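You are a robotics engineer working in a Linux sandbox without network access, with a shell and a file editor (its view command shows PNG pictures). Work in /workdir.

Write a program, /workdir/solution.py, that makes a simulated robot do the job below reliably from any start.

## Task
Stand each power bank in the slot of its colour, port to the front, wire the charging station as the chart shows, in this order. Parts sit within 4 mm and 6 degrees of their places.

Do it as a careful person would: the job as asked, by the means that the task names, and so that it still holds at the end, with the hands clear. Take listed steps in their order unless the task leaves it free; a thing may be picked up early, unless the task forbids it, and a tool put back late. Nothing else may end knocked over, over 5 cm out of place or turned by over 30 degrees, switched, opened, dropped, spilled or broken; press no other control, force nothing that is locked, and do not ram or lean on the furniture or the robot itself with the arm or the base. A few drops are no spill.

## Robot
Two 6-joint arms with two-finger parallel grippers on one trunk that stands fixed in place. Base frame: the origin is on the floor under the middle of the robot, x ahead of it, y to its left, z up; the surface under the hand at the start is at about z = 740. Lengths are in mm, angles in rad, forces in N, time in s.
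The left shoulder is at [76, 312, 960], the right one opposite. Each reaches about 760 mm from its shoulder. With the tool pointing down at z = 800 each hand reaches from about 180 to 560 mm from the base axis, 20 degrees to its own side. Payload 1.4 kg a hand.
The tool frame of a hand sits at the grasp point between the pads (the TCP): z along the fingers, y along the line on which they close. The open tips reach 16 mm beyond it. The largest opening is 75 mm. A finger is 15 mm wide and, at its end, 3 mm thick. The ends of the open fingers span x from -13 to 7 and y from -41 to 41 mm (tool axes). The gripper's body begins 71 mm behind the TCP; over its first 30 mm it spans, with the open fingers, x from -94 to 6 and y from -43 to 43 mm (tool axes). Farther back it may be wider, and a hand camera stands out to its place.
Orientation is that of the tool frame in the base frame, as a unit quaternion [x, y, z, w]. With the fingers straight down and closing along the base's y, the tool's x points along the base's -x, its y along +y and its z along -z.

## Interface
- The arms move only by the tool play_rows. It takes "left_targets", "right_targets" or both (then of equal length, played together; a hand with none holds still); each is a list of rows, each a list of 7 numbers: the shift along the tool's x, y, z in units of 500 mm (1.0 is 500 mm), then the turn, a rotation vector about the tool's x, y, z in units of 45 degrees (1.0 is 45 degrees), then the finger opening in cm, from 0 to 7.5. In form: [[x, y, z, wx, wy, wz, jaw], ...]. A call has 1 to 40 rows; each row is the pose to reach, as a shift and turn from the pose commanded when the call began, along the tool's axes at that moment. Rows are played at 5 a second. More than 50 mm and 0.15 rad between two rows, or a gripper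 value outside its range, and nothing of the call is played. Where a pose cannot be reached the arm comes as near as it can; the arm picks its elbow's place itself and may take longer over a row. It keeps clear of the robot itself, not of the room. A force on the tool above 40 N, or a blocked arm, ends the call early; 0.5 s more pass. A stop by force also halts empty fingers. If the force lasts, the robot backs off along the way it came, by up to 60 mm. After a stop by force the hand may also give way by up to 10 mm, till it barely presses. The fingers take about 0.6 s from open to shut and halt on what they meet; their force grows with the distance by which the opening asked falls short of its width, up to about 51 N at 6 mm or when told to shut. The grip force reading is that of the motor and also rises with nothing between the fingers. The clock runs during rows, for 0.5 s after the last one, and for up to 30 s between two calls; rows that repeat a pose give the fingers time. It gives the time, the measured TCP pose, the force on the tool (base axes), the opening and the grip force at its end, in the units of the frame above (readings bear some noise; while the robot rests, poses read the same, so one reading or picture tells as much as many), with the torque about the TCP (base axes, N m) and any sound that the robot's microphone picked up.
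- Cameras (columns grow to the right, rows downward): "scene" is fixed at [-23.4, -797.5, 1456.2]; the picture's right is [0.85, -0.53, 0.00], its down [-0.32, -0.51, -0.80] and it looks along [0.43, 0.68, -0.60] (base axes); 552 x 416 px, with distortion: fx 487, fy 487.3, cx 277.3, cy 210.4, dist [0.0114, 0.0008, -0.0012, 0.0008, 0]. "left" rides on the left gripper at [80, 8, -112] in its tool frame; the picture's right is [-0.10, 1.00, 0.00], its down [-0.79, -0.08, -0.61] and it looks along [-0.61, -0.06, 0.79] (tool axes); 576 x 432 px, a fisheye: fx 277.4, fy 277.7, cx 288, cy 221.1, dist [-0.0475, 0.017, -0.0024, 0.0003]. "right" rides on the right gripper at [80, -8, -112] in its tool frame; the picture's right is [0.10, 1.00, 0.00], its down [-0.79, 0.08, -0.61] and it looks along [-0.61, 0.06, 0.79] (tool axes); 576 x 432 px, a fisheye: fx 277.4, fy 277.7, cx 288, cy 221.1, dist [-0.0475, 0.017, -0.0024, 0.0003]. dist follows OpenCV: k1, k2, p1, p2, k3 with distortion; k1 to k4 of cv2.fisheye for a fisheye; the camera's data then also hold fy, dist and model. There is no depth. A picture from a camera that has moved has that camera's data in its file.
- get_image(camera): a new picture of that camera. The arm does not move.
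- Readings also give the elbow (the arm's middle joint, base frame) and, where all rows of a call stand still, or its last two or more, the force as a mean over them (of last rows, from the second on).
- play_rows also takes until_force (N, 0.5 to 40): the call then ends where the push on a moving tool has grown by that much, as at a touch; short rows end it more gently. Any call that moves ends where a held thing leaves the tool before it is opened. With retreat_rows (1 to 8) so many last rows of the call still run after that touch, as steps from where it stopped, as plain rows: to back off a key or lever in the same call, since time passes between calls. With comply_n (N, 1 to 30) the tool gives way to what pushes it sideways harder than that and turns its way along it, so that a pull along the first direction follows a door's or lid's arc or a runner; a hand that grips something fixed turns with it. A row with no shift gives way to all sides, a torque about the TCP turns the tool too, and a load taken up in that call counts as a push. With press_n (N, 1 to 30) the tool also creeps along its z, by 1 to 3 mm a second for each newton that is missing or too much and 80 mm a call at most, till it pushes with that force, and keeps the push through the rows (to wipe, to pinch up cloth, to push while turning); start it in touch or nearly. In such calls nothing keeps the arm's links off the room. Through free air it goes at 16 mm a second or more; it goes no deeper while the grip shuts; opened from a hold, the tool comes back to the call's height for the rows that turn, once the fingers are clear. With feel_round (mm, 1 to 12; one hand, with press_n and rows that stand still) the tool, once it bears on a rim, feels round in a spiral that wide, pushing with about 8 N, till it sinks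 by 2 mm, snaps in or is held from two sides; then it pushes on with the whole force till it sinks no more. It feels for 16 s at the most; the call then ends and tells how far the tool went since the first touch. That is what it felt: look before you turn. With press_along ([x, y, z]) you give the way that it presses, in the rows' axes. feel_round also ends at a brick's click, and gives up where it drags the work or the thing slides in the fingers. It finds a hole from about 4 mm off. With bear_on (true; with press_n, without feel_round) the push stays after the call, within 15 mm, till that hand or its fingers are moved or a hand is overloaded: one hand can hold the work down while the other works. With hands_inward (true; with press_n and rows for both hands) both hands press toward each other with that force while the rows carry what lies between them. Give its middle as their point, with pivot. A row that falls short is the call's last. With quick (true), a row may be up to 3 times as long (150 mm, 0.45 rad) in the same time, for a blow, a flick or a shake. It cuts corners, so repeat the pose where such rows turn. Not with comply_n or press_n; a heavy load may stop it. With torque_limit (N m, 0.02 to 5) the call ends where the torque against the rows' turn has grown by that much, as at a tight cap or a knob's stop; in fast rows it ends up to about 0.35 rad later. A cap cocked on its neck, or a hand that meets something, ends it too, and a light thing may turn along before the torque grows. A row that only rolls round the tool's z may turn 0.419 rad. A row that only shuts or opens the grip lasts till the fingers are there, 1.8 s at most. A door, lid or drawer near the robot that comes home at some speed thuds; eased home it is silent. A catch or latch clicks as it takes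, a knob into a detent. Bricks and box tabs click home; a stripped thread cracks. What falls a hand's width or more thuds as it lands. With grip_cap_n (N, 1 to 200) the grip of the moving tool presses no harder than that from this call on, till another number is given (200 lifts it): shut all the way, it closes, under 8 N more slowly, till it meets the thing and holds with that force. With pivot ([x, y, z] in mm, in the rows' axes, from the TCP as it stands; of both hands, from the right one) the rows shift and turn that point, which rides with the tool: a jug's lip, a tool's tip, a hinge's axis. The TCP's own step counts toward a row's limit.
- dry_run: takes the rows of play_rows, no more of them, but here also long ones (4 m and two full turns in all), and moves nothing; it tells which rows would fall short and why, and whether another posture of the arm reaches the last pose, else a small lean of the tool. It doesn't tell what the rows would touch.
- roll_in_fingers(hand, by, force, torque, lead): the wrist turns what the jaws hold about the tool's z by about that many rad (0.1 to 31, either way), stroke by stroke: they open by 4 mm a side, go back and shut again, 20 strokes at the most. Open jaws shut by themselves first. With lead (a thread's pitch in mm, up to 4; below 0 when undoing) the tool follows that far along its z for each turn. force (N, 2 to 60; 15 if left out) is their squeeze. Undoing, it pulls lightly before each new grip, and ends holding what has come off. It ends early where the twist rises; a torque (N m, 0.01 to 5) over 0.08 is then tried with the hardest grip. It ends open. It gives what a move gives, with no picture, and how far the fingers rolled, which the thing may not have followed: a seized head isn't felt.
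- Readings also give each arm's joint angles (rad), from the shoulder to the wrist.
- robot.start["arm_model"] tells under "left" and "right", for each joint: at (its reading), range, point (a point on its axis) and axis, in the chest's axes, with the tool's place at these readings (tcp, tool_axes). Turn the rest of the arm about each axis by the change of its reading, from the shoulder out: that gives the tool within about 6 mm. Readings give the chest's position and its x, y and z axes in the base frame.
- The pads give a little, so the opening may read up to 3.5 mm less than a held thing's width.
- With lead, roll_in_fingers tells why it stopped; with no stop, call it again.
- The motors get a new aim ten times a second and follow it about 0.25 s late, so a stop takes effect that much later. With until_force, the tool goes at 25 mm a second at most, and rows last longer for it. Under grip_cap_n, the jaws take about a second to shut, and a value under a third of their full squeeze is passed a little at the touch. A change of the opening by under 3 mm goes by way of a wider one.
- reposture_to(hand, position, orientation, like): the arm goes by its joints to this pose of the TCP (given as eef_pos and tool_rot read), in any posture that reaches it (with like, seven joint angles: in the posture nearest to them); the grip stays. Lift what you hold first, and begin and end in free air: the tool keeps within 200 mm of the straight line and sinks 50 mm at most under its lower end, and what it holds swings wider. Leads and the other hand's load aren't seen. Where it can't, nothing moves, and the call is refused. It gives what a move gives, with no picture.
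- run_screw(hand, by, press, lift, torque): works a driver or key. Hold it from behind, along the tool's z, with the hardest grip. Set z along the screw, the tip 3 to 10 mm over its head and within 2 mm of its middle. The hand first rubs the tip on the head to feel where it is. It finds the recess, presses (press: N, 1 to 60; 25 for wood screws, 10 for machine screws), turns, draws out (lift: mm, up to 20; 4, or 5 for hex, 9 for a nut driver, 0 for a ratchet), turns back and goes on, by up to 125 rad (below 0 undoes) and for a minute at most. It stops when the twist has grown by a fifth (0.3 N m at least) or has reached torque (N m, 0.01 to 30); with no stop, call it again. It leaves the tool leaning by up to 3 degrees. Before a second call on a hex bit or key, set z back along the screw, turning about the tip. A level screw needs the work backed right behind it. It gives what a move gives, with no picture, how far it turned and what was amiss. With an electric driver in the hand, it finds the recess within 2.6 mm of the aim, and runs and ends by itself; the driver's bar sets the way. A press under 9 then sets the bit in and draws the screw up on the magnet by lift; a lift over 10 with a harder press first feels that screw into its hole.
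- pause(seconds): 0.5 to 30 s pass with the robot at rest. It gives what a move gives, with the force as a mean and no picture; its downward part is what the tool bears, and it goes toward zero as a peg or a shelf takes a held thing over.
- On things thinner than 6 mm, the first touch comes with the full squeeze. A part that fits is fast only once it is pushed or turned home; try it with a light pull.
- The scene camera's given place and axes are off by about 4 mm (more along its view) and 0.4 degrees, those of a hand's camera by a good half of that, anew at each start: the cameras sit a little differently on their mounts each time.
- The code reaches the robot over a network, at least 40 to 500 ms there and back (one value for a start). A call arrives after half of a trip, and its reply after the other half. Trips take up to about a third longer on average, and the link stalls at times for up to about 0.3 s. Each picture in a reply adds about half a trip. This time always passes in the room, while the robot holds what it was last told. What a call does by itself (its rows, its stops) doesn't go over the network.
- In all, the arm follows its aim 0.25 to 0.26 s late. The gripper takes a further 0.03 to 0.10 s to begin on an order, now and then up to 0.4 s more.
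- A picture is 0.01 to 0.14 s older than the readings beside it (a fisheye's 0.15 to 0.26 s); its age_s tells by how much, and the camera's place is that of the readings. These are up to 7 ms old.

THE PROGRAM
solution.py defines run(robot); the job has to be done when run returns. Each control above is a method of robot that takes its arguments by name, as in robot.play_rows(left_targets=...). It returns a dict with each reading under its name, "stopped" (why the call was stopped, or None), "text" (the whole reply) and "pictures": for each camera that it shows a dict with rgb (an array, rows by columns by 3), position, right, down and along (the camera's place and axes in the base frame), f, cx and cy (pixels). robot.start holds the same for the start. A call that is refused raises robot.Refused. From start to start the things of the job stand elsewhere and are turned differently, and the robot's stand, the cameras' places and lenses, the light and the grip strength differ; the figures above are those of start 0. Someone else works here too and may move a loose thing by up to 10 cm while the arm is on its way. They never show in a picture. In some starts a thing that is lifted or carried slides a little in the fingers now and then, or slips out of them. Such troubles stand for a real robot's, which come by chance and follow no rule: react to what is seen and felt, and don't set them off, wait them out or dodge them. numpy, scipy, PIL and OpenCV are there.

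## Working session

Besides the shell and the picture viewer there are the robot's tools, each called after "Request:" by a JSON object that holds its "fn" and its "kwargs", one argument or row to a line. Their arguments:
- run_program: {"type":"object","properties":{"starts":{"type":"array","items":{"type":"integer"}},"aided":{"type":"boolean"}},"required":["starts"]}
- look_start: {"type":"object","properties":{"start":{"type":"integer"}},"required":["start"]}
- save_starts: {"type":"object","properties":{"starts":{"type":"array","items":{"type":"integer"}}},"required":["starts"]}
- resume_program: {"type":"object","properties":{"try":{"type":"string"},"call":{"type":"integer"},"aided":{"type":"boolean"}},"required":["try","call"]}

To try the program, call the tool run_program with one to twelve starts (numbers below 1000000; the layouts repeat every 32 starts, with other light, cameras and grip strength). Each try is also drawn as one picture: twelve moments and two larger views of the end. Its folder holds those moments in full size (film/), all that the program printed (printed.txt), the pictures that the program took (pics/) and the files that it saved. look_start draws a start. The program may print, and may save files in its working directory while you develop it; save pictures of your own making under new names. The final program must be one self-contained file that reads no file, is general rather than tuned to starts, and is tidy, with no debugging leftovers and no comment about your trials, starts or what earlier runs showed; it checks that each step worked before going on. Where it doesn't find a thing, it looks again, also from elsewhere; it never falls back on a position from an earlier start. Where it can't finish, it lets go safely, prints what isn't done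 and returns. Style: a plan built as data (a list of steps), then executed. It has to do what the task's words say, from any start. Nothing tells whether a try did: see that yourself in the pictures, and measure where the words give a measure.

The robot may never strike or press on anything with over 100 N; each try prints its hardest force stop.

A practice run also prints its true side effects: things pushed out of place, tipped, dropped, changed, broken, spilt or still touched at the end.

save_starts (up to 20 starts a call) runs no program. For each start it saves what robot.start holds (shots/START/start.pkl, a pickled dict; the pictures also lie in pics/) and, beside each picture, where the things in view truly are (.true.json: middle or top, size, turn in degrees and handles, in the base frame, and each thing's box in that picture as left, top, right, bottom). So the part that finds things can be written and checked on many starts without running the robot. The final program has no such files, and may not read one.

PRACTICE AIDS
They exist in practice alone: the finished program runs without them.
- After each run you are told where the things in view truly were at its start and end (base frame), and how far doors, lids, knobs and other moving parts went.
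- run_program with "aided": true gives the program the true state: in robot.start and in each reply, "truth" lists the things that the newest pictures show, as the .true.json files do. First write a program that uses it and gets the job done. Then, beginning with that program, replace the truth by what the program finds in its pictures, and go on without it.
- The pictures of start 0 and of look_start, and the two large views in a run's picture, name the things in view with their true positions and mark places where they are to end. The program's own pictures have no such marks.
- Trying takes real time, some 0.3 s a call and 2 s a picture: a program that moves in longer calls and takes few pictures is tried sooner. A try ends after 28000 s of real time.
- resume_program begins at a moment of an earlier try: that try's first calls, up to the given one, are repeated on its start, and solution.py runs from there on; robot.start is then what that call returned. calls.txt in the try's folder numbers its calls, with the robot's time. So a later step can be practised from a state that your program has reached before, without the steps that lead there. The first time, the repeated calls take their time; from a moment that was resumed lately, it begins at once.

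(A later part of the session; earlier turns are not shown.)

```bash
cd /workdir; cat build.sh; head -5 dev/x21.py; awk '/=== connect green/{f=1} f{print}' runs/024_start19/log.txt | grep -E "see_again|close_on|holding|rest |NO GRIP|TROUBLE|rake|===|TOUCH|see_held| shut " | cut -c1-165 | head -130
```

```text
#!/bin/bash
# build.sh            -> final solution.py
# build.sh dev [x.py] -> with recorder (and an experiment that replaces run)
cd /workdir
if [ "$1" = dev ]; then shift; cat src/*.py "$@" dev/rec.py > solution.py; else cat src/*.py > solution.py; fi
python3 -m py_compile solution.py && rm -rf __pycache__

# experiment: let each bank go near the rack, then stand it
def run(robot):
    w=Worker(robot); carry_out(w,Survey())
    rng=np.random.default_rng(int(abs(robot.start['left_eef_pos'][0])*10))
 649  2340 === connect green small plug green bank
 655  2354 see_again True [-147.9  250.6    2.7] h51.2 p0.0 r90.0 fit 0.95/43 st True | true small [358.0, 205.0, 746.0] h150 tilt90 z[740.0, 753.0]
 655  2354 close_on left green small plug [347.1 200.1 743.5] yaw48 lean-33 roll0 open 23 cost 0.0
 657  2360   shut 7.9
 658  2362 holding 7.9 hold [ 1.9  0.  -2.2] h0.0 p33.2 r90.0
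 658  2362 rest green small plug [-104.   294.    20.7] h-32.6 p31.8 r25.7 [392.5 243.8 766.5] yaw12 lean22 roll-50
 669  2393 see_again True [-111.2  285.4    2.8] h14.7 p0.0 r90.0 fit 0.98/46 st True | true small [393.0, 244.0, 746.0] h11 tilt90 z[740.0, 753.0]
 669  2393 close_on left green small plug [385.3 233.6 743.7] yaw12 lean-33 roll-0 open 23 cost 0.0
 671  2399   shut 7.9
 672  2401 holding 7.9 hold [ 1.8  0.  -1.5] h-0.0 p32.7 r90.0
 672  2401 rest green small plug [-170.   206.    20.7] h2.6 p31.8 r154.3 [321.6 157.1 766.1] yaw-48 lean22 roll50
 683  2429 see_again True [-199.1  217.9    2.5] h20.4 p0.0 r90.0 fit 0.99/57 st True | true small [308.0, 177.0, 746.0] h18 tilt90 z[740.0, 753.0]
 683  2429 close_on left green small plug [294.  170.4 740.1] yaw18 lean0 roll0 open 23 cost 1.6
 685  2435   shut 7.9
 686  2438 holding 7.9 hold [1.8 0.  3.1] h0.0 p-0.1 r90.0
 686  2438 rest green small plug [-170.   294.    62.5] h12.4 p31.8 r25.7 [326.1 242.1 806.4] yaw57 lean55 roll-50
 697  2464 see_again True [-207.   228.3    2.6] h30.7 p-3.0 r67.5 fit 0.96/60 st True | true small [300.0, 190.0, 747.0] h29 tilt90 z[740.0, 755.0]
 697  2464 close_on left green small plug [287.  180.7 746.1] yaw27 lean17 roll-22 open 17 cost 2.6
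 699  2470   shut 7.9
 700  2472 holding 7.9 hold [ 3.4  0.  -1.3] h0.0 p-20.8 r90.0
 700  2472 rest green small plug [-170.   338.    86.6] h167.6 p31.8 r154.3 [332.4 290.7 833.1] yaw117 lean76 roll50
 711  2504 see_again True [-157.   307.1    3.2] h-170.3 p2.1 r39.6 fit 0.35/16 st True | true small [350.0, 267.0, 748.0] h10 tilt90 z[740.0, 756.0]
 713  2509 see_again True [-156.8  305.3    4.6] h-169.5 p1.1 r40.5 fit 0.97/51 st True | true small [350.0, 267.0, 748.0] h10 tilt90 z[740.0, 756.0]
 713  2509 close_on left green small plug [342.3 258.  751.3] yaw7 lean-21 roll-40 open 21 cost 2.2
 715  2515   shut 11.9
 716  2517 holding 11.9 hold [-3.9  0.  -3.2] h-180.0 p-20.7 r0.0
 716  2517 rest green small plug [-38.  338.    4.5] h75.0 p-0.0 r-0.0 [461.1 280.  752.9] yaw-108 lean-21 roll0
 725  2546 see_again False [-31.7 340.5   0.5] h89.9 p-0.0 r0.0 fit 0.09/7 st False | true small [473.0, 301.0, 750.0] h-101 tilt65 z[737.0, 763.0]
 731  2565 see_again False [-31.6 354.7   0.5] h58.9 p0.0 r0.0 fit 0.34/16 st True | true small [473.0, 301.0, 750.0] h-101 tilt65 z[737.0, 763.0]
 735  2575 rake green small plug left [  5.5  -0.  -15. ] yaw-0 lean-20 roll0 hook 45 step [-76.  18.   0.]
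 737  2582 see_again True [-27.1 345.1   0.5] h102.0 p-0.0 r0.0 fit 0.18/8 st True | true small [473.0, 301.0, 750.0] h-101 tilt65 z[737.0, 763.0]
 746  2607 see_again True [-58.8 350.5   6.7] h45.7 p0.0 r90.0 fit 0.93/42 st True | true small [447.0, 307.0, 749.0] h-44 tilt79 z[739.0, 759.0]
 746  2607 close_on left green small plug [440.8 295.4 747.4] yaw43 lean-33 roll0 open 23 cost 0.0
 748  2612   shut 7.9
 749  2615 holding 7.9 hold [3.6 0.  0.2] h0.0 p32.9 r90.0
 749  2615 rest green small plug [-126.   514.    20.7] h72.4 p31.8 r25.7 [383.3 459.3 765.3] yaw117 lean22 roll-50
 754  2630 TROUBLE in fetch : no good grip on the green small plug
 754  2630 === connect green small plug green bank
 759  2649 see_again True [-128.4  511.9    8.3] h97.2 p0.0 r90.0 fit 0.65/32 st False | true small [381.0, 467.0, 750.0] h1 tilt73 z[738.0, 762.0]
 759  2649 close_on left green small plug [380.1 459.8 749. ] yaw94 lean-33 roll0 open 23 cost 0.0
 761  2654   shut 7.9
 762  2657 holding 7.9 hold [2.2 0.  1. ] h0.0 p33.1 r90.0
 762  2657 rest green small plug [-16.  514.   20.7] h32.6 p31.8 r154.3 [490.1 458.1 764.5] yaw-18 lean22 roll50
 773  2686 see_again True [-16.3 528.5   2.6] h54.7 p0.0 r90.0 fit 0.70/32 st False | true small [486.0, 478.0, 750.0] h-36 tilt74 z[738.0, 762.0]
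 773  2686 close_on left green small plug [492.1 471.  743.2] yaw52 lean-33 roll0 open 23 cost 0.0
 775  2692   shut 7.9
 776  2694 holding 7.9 hold [ 0.3  0.  -3.1] h-0.0 p32.9 r90.0
 776  2694 rest green small plug [-82.  492.   20.7] h72.4 p31.8 r25.7 [422.9 438.4 766.4] yaw117 lean22 roll-50
 785  2723 see_again True [-82.5 515.    0.3] h156.4 p10.5 r-0.8 fit 0.54/29 st False | true small [438.0, 460.0, 749.0] h-31 tilt73 z[738.0, 759.0]
 787  2726 see_again True [-75.5 508.2   4.3] h153.0 p12.7 r-2.0 fit 0.54/29 st False | true small [438.0, 460.0, 749.0] h-31 tilt73 z[738.0, 759.0]
 787  2726 close_on left green small plug [433.7 453.9 747.1] yaw121 lean-23 roll-8 open 38 cost 3.0
 789  2732   shut 12.2
 790  2735 holding 12.2 hold [ 1.   0.  -2.4] h0.0 p33.5 r-0.0
 795  2758 see_held True fit 0.86/14 change [ -2.2  -0.    0.6  -0.  -22.7   0. ] open 12.2 st True
 795  2758 TROUBLE in push_in : the green small plug has slid in the fingers
 796  2760   shut 12.2
 796  2760 rest green small plug [-60.  294.    4.5] h30.0 p0.0 r0.0 [437.9 240.  749.1] yaw27 lean-11 roll0
 801  2772 === connect green small plug green bank
 807  2786 see_again True [-62.  300.8   3.7] h24.1 p0.0 r90.0 fit 0.92/44 st True | true small [439.0, 259.0, 749.0] h-67 tilt78 z[739.0, 760.0]
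 807  2786 close_on left green small plug [434.9 246.3 744.3] yaw21 lean-33 roll0 open 23 cost 0.0
 809  2792   shut 7.9
 810  2794 holding 7.9 hold [ 1.2  0.  -0.7] h0.0 p33.0 r90.0
 810  2794 rest green small plug [-104.   338.    20.7] h-17.6 p31.8 r25.7 [394.5 286.3 765.2] yaw27 lean22 roll-50
 821  2822 see_again True [-97.8 349.    3.2] h45.7 p0.0 r90.0 fit 0.90/41 st True | true small [406.0, 304.0, 750.0] h-45 tilt76 z[738.0, 761.0]
 821  2822 close_on left green small plug [401.7 296.1 743.8] yaw43 lean-33 roll0 open 23 cost 0.0
 823  2828   shut 8.3
 824  2830 holding 8.3 hold [ 2.1  0.  -1.6] h0.0 p32.9 r90.0
 824  2830 rest green small plug [-148.   250.    20.7] h17.6 p31.8 r154.3 [345.3 199.5 765.9] yaw-33 lean22 roll50
 833  2856 see_again True [-166.9  283.2    5.9] h57.2 p0.0 r90.0 fit 0.94/43 st True | true small [341.0, 241.0, 749.0] h-33 tilt81 z[739.0, 758.0]
 833  2856 close_on left green small plug [329.5 233.5 746.5] yaw54 lean-33 roll0 open 23 cost 0.0
 835  2862   shut 7.9
 836  2865 holding 7.9 hold [3.2 0.  0.7] h-0.0 p33.1 r90.0
 836  2865 rest green small plug [-148.   360.    20.7] h-17.6 p31.8 r25.7 [349.7 309.  764.8] yaw27 lean22 roll-50
 845  2889 see_again True [-143.6  361.3    3.2] h13.6 p0.0 r90.0 fit 0.95/43 st True | true small [359.0, 320.0, 749.0] h-74 tilt81 z[739.0, 758.0]
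 845  2889 close_on left green small plug [356.2 311.  743.7] yaw11 lean-33 roll0 open 23 cost 0.0
 849  2896 TROUBLE in grip : stopped in row 1 (left hand): the force on the tool passed its limit at 40 N (the readings are from after the stop); the commanded pose 
 849  2896 === connect green small plug green bank
 855  2913 see_again True [-208.6   90.6    2.1] h-67.8 p0.0 r-0.0 fit 0.99/56 st True | true large [298.0, 54.0, 744.0] h112 tilt90 z[740.0, 749.0]
 855  2913 close_on left green large plug [278.6  45.  744.7] yaw-71 lean-33 roll-0 open 30 cost 0.0
 857  2919   shut 14.8
 858  2921 holding 14.8 hold [ 0.   0.  -2.1] h0.0 p32.9 r0.0
 860  2926 see_held True fit 0.99/16 change [ 2.6 -0.   0.8  0.  -2.2 -0. ] open 14.8 st True
 863  2934   TOUCH large hub 2 [ 2.4 -1.2 -3.2] -2.2
 867  2943 === connect green small plug green bank
 871  2951 see_again True [-147.7  308.     3.3] h51.5 p0.0 r90.0 fit 0.97/44 st True | true small [357.0, 263.0, 748.0] h-39 tilt83 z[739.0, 757.0]
 871  2951 close_on left green small plug [349.9 257.4 743.8] yaw49 lean-33 roll0 open 23 cost 0.0
 873  2957   shut 7.9
 874  2959 holding 7.9 hold [ 2.3  0.  -2. ] h0.0 p33.1 r90.0
 874  2959 rest green small plug [-126.    74.    20.7] h12.4 p31.8 r25.7 [358.2  23.3 766.1] yaw57 lean22 roll-50
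 885  2988 see_again True [-138.    69.5    1.8] h87.0 p0.0 r0.0 fit 0.99/56 st True | true small [370.0, 25.0, 744.0] h86 tilt90 z[740.0, 749.0]
 885  2988 close_on left green small plug [348.4  18.4 743.8] yaw54 lean-28 roll0 open 38 cost 3.2
 889  3004 NO GRIP
 893  3015 see_again True [-158.2   81.4    1.7] h62.4 p0.0 r0.0 fit 0.95/47 st True | true small [348.0, 36.0, 744.0] h62 tilt90 z[740.0, 749.0]
 893  3015 close_on left green small plug [328.5  31.3 744.2] yaw45 lean-33 roll0 open 31 cost 1.5
 895  3021   shut 7.9
 896  3023 holding 7.9 hold [ 0.8  0.  -3.7] h0.0 p33.2 r-90.0
 896  3023 rest green small plug [-148.   228.    20.7] h-2.6 p31.8 r-154.3 [344.9 180.6 766.8] yaw42 lean22 roll-50
 905  3047 see_again True [-148.1  222.5    2.8] h0.5 p-1.0 r66.6 fit 0.96/51 st True | true small [356.0, 185.0, 748.0] h1 tilt90 z[740.0, 755.0]
 905  3047 close_on left green small plug [345.  172.3 745.7] yaw-3 lean-21 roll-23 open 23 cost 0.6
 907  3053   shut 7.9
 908  3055 holding 7.9 hold [-1.   0.  -1.6] h-0.0 p20.1 r90.0
 908  3055 rest green small plug [-82.  -36.   34.6] h-132.4 p31.8 r154.3 [397.6 -88.2 778.7] yaw177 lean35 roll50
 919  3094 see_again True [-79.8 -22.2   3.2] h-154.9 p0.0 r90.0 fit 0.89/40 st True | true small [426.0, -65.0, 749.0] h160 tilt83 z[739.0, 758.0]
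 919  3094 close_on right green small plug [402.6 -75.1 743.8] yaw22 lean-33 roll-0 open 23 cost 1.5
 921  3100   shut 7.9
 922  3102 holding 7.9 hold [-0.7  0.   1.6] h-180.0 p-32.8 r90.0
 922  3102 rest green small plug [-16.  140.   73.4] h117.4 p31.8 r25.7 [475.   82.3 817.7] yaw-18 lean-88 roll50
 940  3152 see_again False [-19.7 183.8   0.5] h26.6 p0.0 r0.0 fit 0.25/16 st True | true small [481.0, 141.0, 755.0] h10 tilt55 z[738.0, 772.0]
 946  3169 see_again False [-23.5 185.7   1.3] h32.2 p0.5 r39.8 fit 0.33/15 st True | true small [481.0, 141.0, 755.0] h10 tilt55 z[738.0, 772.0]
 954  3186 rake green small plug left [  5.   -2.1 -15. ] yaw-23 lean-20 roll0 hook 90 step [-63.  30.   0.]
 956  3191 see_again False [-20.  184.6   0.6] h27.1 p0.0 r0.0 fit 0.38/23 st True | true small [481.0, 141.0, 755.0] h10 tilt55 z[738.0, 772.0]
 963  3209 see_again True [-74.4 203.5   7.2] h162.5 p-0.3 r82.4 fit 0.47/25 st True | true small [436.0, 163.0, 747.0] h-18 tilt90 z[740.0, 755.0]
 963  3209 close_on left green small plug [419.5 149.7 747.9] yaw-20 lean-33 roll8 open 23 cost 1.5
 965  3215   shut 7.9
 966  3218 holding 7.9 hold [-0.   0.   3.1] h180.0 p-33.1 r90.0
 966  3218 rest green small plug [ -38.  -146.    74.2] h87.4 p31.8 r25.7 [ 439.3 -203.4  818.1] yaw-48 lean-88 roll50
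 971  3233 TROUBLE in fetch : no good grip on the green small plug
 971  3233 === connect green small plug green bank
 976  3250 see_again True [ -19.6 -119.6    6. ] h-165.9 p0.0 r-0.0 fit 0.67/34 st True | true small [486.0, -162.0, 752.0] h54 tilt68 z[738.0, 767.0]
 976  3250 close_on right green small plug [ 457.9 -175.6  749.4] yaw11 lean-40 roll0 open 27 cost 1.8
 978  3256   shut 7.9
 979  3258 holding 7.9 hold [-1.   0.   2.4] h180.0 p-40.3 r-90.0
 979  3258 rest green small plug [-16.  206.   83.9] h-132.4 p31.8 r-25.7 [479.3 150.  828.7] yaw-3 lean-95 roll-50
 986  3277 TROUBLE in release : stopped in row 7 (right hand): the arm was blocked; the commanded pose is now the measured one
 986  3277 === connect green small plug green bank
 991  3296 see_again True [-40.2 197.5   6.9] h-156.1 p-0.0 r-0.0 fit 0.85/49 st True | true small [470.0, 158.0, 748.0] h-157 tilt90 z[740.0, 755.0]
 991  3296 close_on left green small plug [453.2 142.3 749.7] yaw21 lean-33 roll0 open 27 cost 1.5
 993  3302   shut 7.9
 994  3304 holding 7.9 hold [-3.4  0.   3.9] h-180.0 p-33.5 r-90.0
 994  3304 rest green small plug [ -38.  -146.    72.6] h87.4 p31.8 r-154.3 [ 437.9 -205.8  818.8] yaw-48 lean-89 roll50
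```

```bash
cd /workdir && cat build.sh && wc -l src/*.py && diff -r src v/src023 | head -300
```

```text
#!/bin/bash
# build.sh            -> final solution.py
# build.sh dev [x.py] -> with recorder (and an experiment that replaces run)
cd /workdir
if [ "$1" = dev ]; then shift; cat src/*.py "$@" dev/rec.py > solution.py; else cat src/*.py > solution.py; fi
python3 -m py_compile solution.py && rm -rf __pycache__
    14 src/00_head.py
    98 src/10_geom.py
    84 src/20_picture.py
   173 src/30_shape.py
   172 src/40_things.py
   335 src/50_arm.py
   315 src/60_sight.py
   201 src/70_ways.py
   361 src/80_job.py
   412 src/85_hands.py
   227 src/90_skills.py
    91 src/99_plan.py
  2483 total
diff -r src/60_sight.py v/src023/60_sight.py
283,293c283,287
<     """The best (kind, fit) of a plug that lies near this pose: flat, on its edge, or held aslant by its cable."""
<     def fits(*rolls):
<         return [(kind, view.fit(plug_shape(kind, ink), T @ pose(axes=rx(roll * DEG)),
<                                 spread((4, 3, 3), (15 if roll % 90 else 3, 6, 6)), (5, 3, 2, 2)))
<                 for kind in kinds for roll in rolls if kind != "round" or not roll]
< 
<     def worth(pair):
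<         return pair[1].share - 0.1 * min(1, 2 * abs(pair[1].pose[2, 1]))
< 
<     best = max(fits(0, 90), key=worth)
<     return max([best] + fits(45, -45), key=worth) if 0.55 < best[1].share < 0.9 else best
---
>     """The best (kind, fit) of a plug that lies near this pose, flat or on its edge."""
>     fits = [(kind, view.fit(plug_shape(kind, ink), T @ pose(axes=rx(roll)),
>                             spread((4, 3, 3), (3, 6, 6)), (5, 3, 2, 2)))
>             for kind in kinds for roll in (0, np.pi / 2)[:1 if kind == "round" else 2]]
>     return max(fits, key=lambda pair: pair[1].share - 0.1 * abs(pair[1].pose[2, 1]))
diff -r src/70_ways.py v/src023/70_ways.py
6d5
< NOSE = 55
26c25
<             least = min(least, (distance.min(1, initial=np.inf) - balls[:, 3]).min())
---
>             least = min(least, (distance.min(1) - balls[:, 3]).min())
87,88c86
<     turn = max(ON_EDGE + FLAT + ON_END * thing.is_bank,
<                key=lambda one: T[2, :3] @ one[:, 2] * (1 if thing.is_bank else 1 + 0.6 * abs(one[2, 2])))
---
>     turn = max(ON_EDGE + FLAT + ON_END * thing.is_bank, key=lambda one: T[2, :3] @ one[:, 2])
92,96d89
< def slant(frame):
<     """By how many degrees a frame is rolled about its x, in steps of ten."""
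<     return round(np.arctan2(frame[2, 1], frame[2, 2]) / DEG, -1)
< 
< 
111,112c104
<     by its broad sides is stood on its nose and tilted, one way and then the other: the arch of its cable then
<     falls over and lays it flat.
---
>     by its broad sides is tilted, one way and then the other, so that it drops flat.
118c110
<         stances += [rx((-1) ** len(thing.tries) * 50 * DEG) @ ry(NOSE * DEG) @ edge for edge in FLAT]
---
>         stances += [rx(roll * DEG) for roll in (-40, 40, -140, 140)[::(-1) ** len(thing.tries)]]
145,153d136
< def gripped(thing, hold, opening):
<     """How a thing that lay at `hold` is held at this opening: a flat plug may also be held by two corners."""
<     holds = [squared(hold)]
<     if thing.kind in ("large", "small"):
<         broad = min(holds[0], holds[0] @ pose(axes=FLAT[0]), key=lambda one: abs(one[1, 2]))
<         holds = [broad @ pose(axes=rx(roll * DEG)) for roll in (0, 35, -35, 90, -90)]
<     return min(holds, key=lambda one: abs(excess(thing, one, opening)) + np.linalg.norm(offset(one, hold)[3:]) / 4)
< 
< 
170,172c153,154
< def plug_grips(rolled, *size):
<     """The grips on a plug that lies rolled by so many degrees; the hand rolls with it."""
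<     grips, lying = [], rx(rolled * DEG)
---
> def plug_grips(*size):
>     grips = []
175c157
<         axes = rx((np.clip(rolled, -40, 40) + roll) * DEG) @ tool_axes((180 * back + skew) * DEG, lean * DEG)
---
>         axes = rx(roll * DEG) @ tool_axes((180 * back + skew) * DEG, lean * DEG)
177,181c159,160
<         tool = fingers_on(np.array([-1.0, 0, -np.abs(lying[2]) @ size / 2]), axes, opening)
<         tool = shifted(tool, [0, -apply(tool, FINGERTIP)[2] * axes[2, 1] / axes[1, 1], 0])
<         cost = 1.5 * back + abs(skew) / 10 + abs(roll) / 4 + abs(lean - 33) / 20 \
<             + abs(spare - (4 if abs(rolled) > 20 else 7)) / 2
<         grips.append(Grip(pose(axes=lying.T) @ tool, opening, spare, cost))
---
>         cost = 1.5 * back + abs(skew) / 10 + abs(roll) / 4 + abs(lean - 33) / 20 + (7 - spare) / 2
>         grips.append(Grip(fingers_on(np.array([-1.0, 0, -size[2] / 2]), axes, opening), opening, spare, cost))
diff -r src/85_hands.py v/src023/85_hands.py
15c15
<     return shifted(tool, HOVER * unit(unit(UP - tool[2, 1] * tool[:3, 1]) - tool[:3, 2]))
---
>     return shifted(tool, HOVER * unit(UP - tool[:3, 2]))
56c56
<                 24 - 3 * leeway < lean < 42 + 5.5 * leeway and -13 < along < 4 + leeway + min(lean - 33, 4) / 2
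---
>                 abs(lean - 33) < 9 + 3 * leeway and -13 < along < 4 + leeway + min(lean - 33, 4) / 2
91c91
<             for grip in bank_grips(fallen, *size) if thing.is_bank else plug_grips(slant(frame), *size):
---
>             for grip in bank_grips(fallen, *size) if thing.is_bank else plug_grips(*size):
107c107
<                 gap = min(room.clearance(tool, np.r_[balls, hand_balls(size[1])]), room.clearance(hover(tool), balls))
---
>                 gap = min(room.clearance(tool, balls), room.clearance(hover(tool), balls))
174,181c174,177
<         if fit.share < 0.62 or fit.found < 15:
<             return thing in self.spot(view, [thing])
<         fit.pose = view.camera @ fit.pose
<         if not thing.is_bank and fit.share < 0.9:
<             rolled = fit_plug(view, [thing.kind], thing.ink, fit.pose)[1]
<             fit = rolled if rolled.share > fit.share + 0.08 else fit
<         thing.pose = self.facing(view, thing, levelled(thing, fit.pose))
<         return True
---
>         if fit.share > 0.62 and fit.found > 15:
>             thing.pose = self.facing(view, thing, levelled(thing, view.camera @ fit.pose))
>             return True
>         return thing in self.spot(view, [thing])
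190c186
<             arm.stroke(goal, way, 30, 0 if thing.is_bank else 2.5 + abs(slant(frame)) / 15)
---
>             arm.stroke(goal, way, 30, 0 if thing.is_bank else 2.5)
194,195c190,194
<                 hold = gripped(thing, inv(arm.tool) @ thing.pose, arm.opening)
<                 if -1.7 < excess(thing, hold, arm.opening) < 2.5:
---
>                 hold = squared(inv(arm.tool) @ thing.pose)
>                 if thing.kind in ("large", "small"):
>                     hold = min(hold, hold @ pose(axes=FLAT[0]), key=lambda one: abs(excess(thing, one, arm.opening)))
>                 most = 2.5 if thing.is_bank else np.hypot(*thing.size[1:]) - thing.size[1] + 0.3   # across its corners
>                 if -1.7 < excess(thing, hold, arm.opening) < most:
diff -r src/90_skills.py v/src023/90_skills.py
87,96d86
<     def shows_well(self, arm, tool):
<         """Tells if the hand can be at this pose, with nothing of the held plug's colour behind that plug."""
<         plug = arm.held
<         alike = Room([(self.station, STATION.boxes[STATION.box_inks == INKS.index(plug.ink)])]
<                      + [(bank.pose, bank.shape.boxes) for bank in self.banks.values() if bank.ink == plug.ink])
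<         nose = apply(tool @ arm.hold, (plug.size[0] / 2, 0, 0))
<         ray = nose + np.outer(np.arange(0, 200, 6), unit(nose - apply(tool, EYE)))
<         return arm.joints_for(tool, DEG) is not None and self.room().clearance(tool, self.balls(arm)) > 8 \
<             and alike.clearance(np.eye(4), np.c_[ray, 0 * ray[:, 0]][ray[:, 2] > TABLE]) > 8
< 
108,110c98,101
<         starts = [(depth, across, 10, dip) for dip in (22, 12, 0) for across in (0, -30, 30)
<                   for depth in (-90, -75, -60)]
<         start = next((one for one in starts if self.shows_well(arm, tool_at(*one))), (-45, 0, 10, 0))
---
>         room, balls = self.room(), self.balls(arm)
>         starts = [(depth, 0, 10, dip) for dip in (22, 12, 0) for depth in (-90, -75, -60)]
>         start = next((one for one in starts if arm.joints_for(tool_at(*one), DEG) is not None
>                       and room.clearance(tool_at(*one), balls) > 8), (-45, 0, 10, 0))
124c115
<                 if depth < -11:
---
>                 if depth < -7:
165c156
<         grip = plug_grips(0, *plug.size)[0]
---
>         grip = plug_grips(*plug.size)[0]
```

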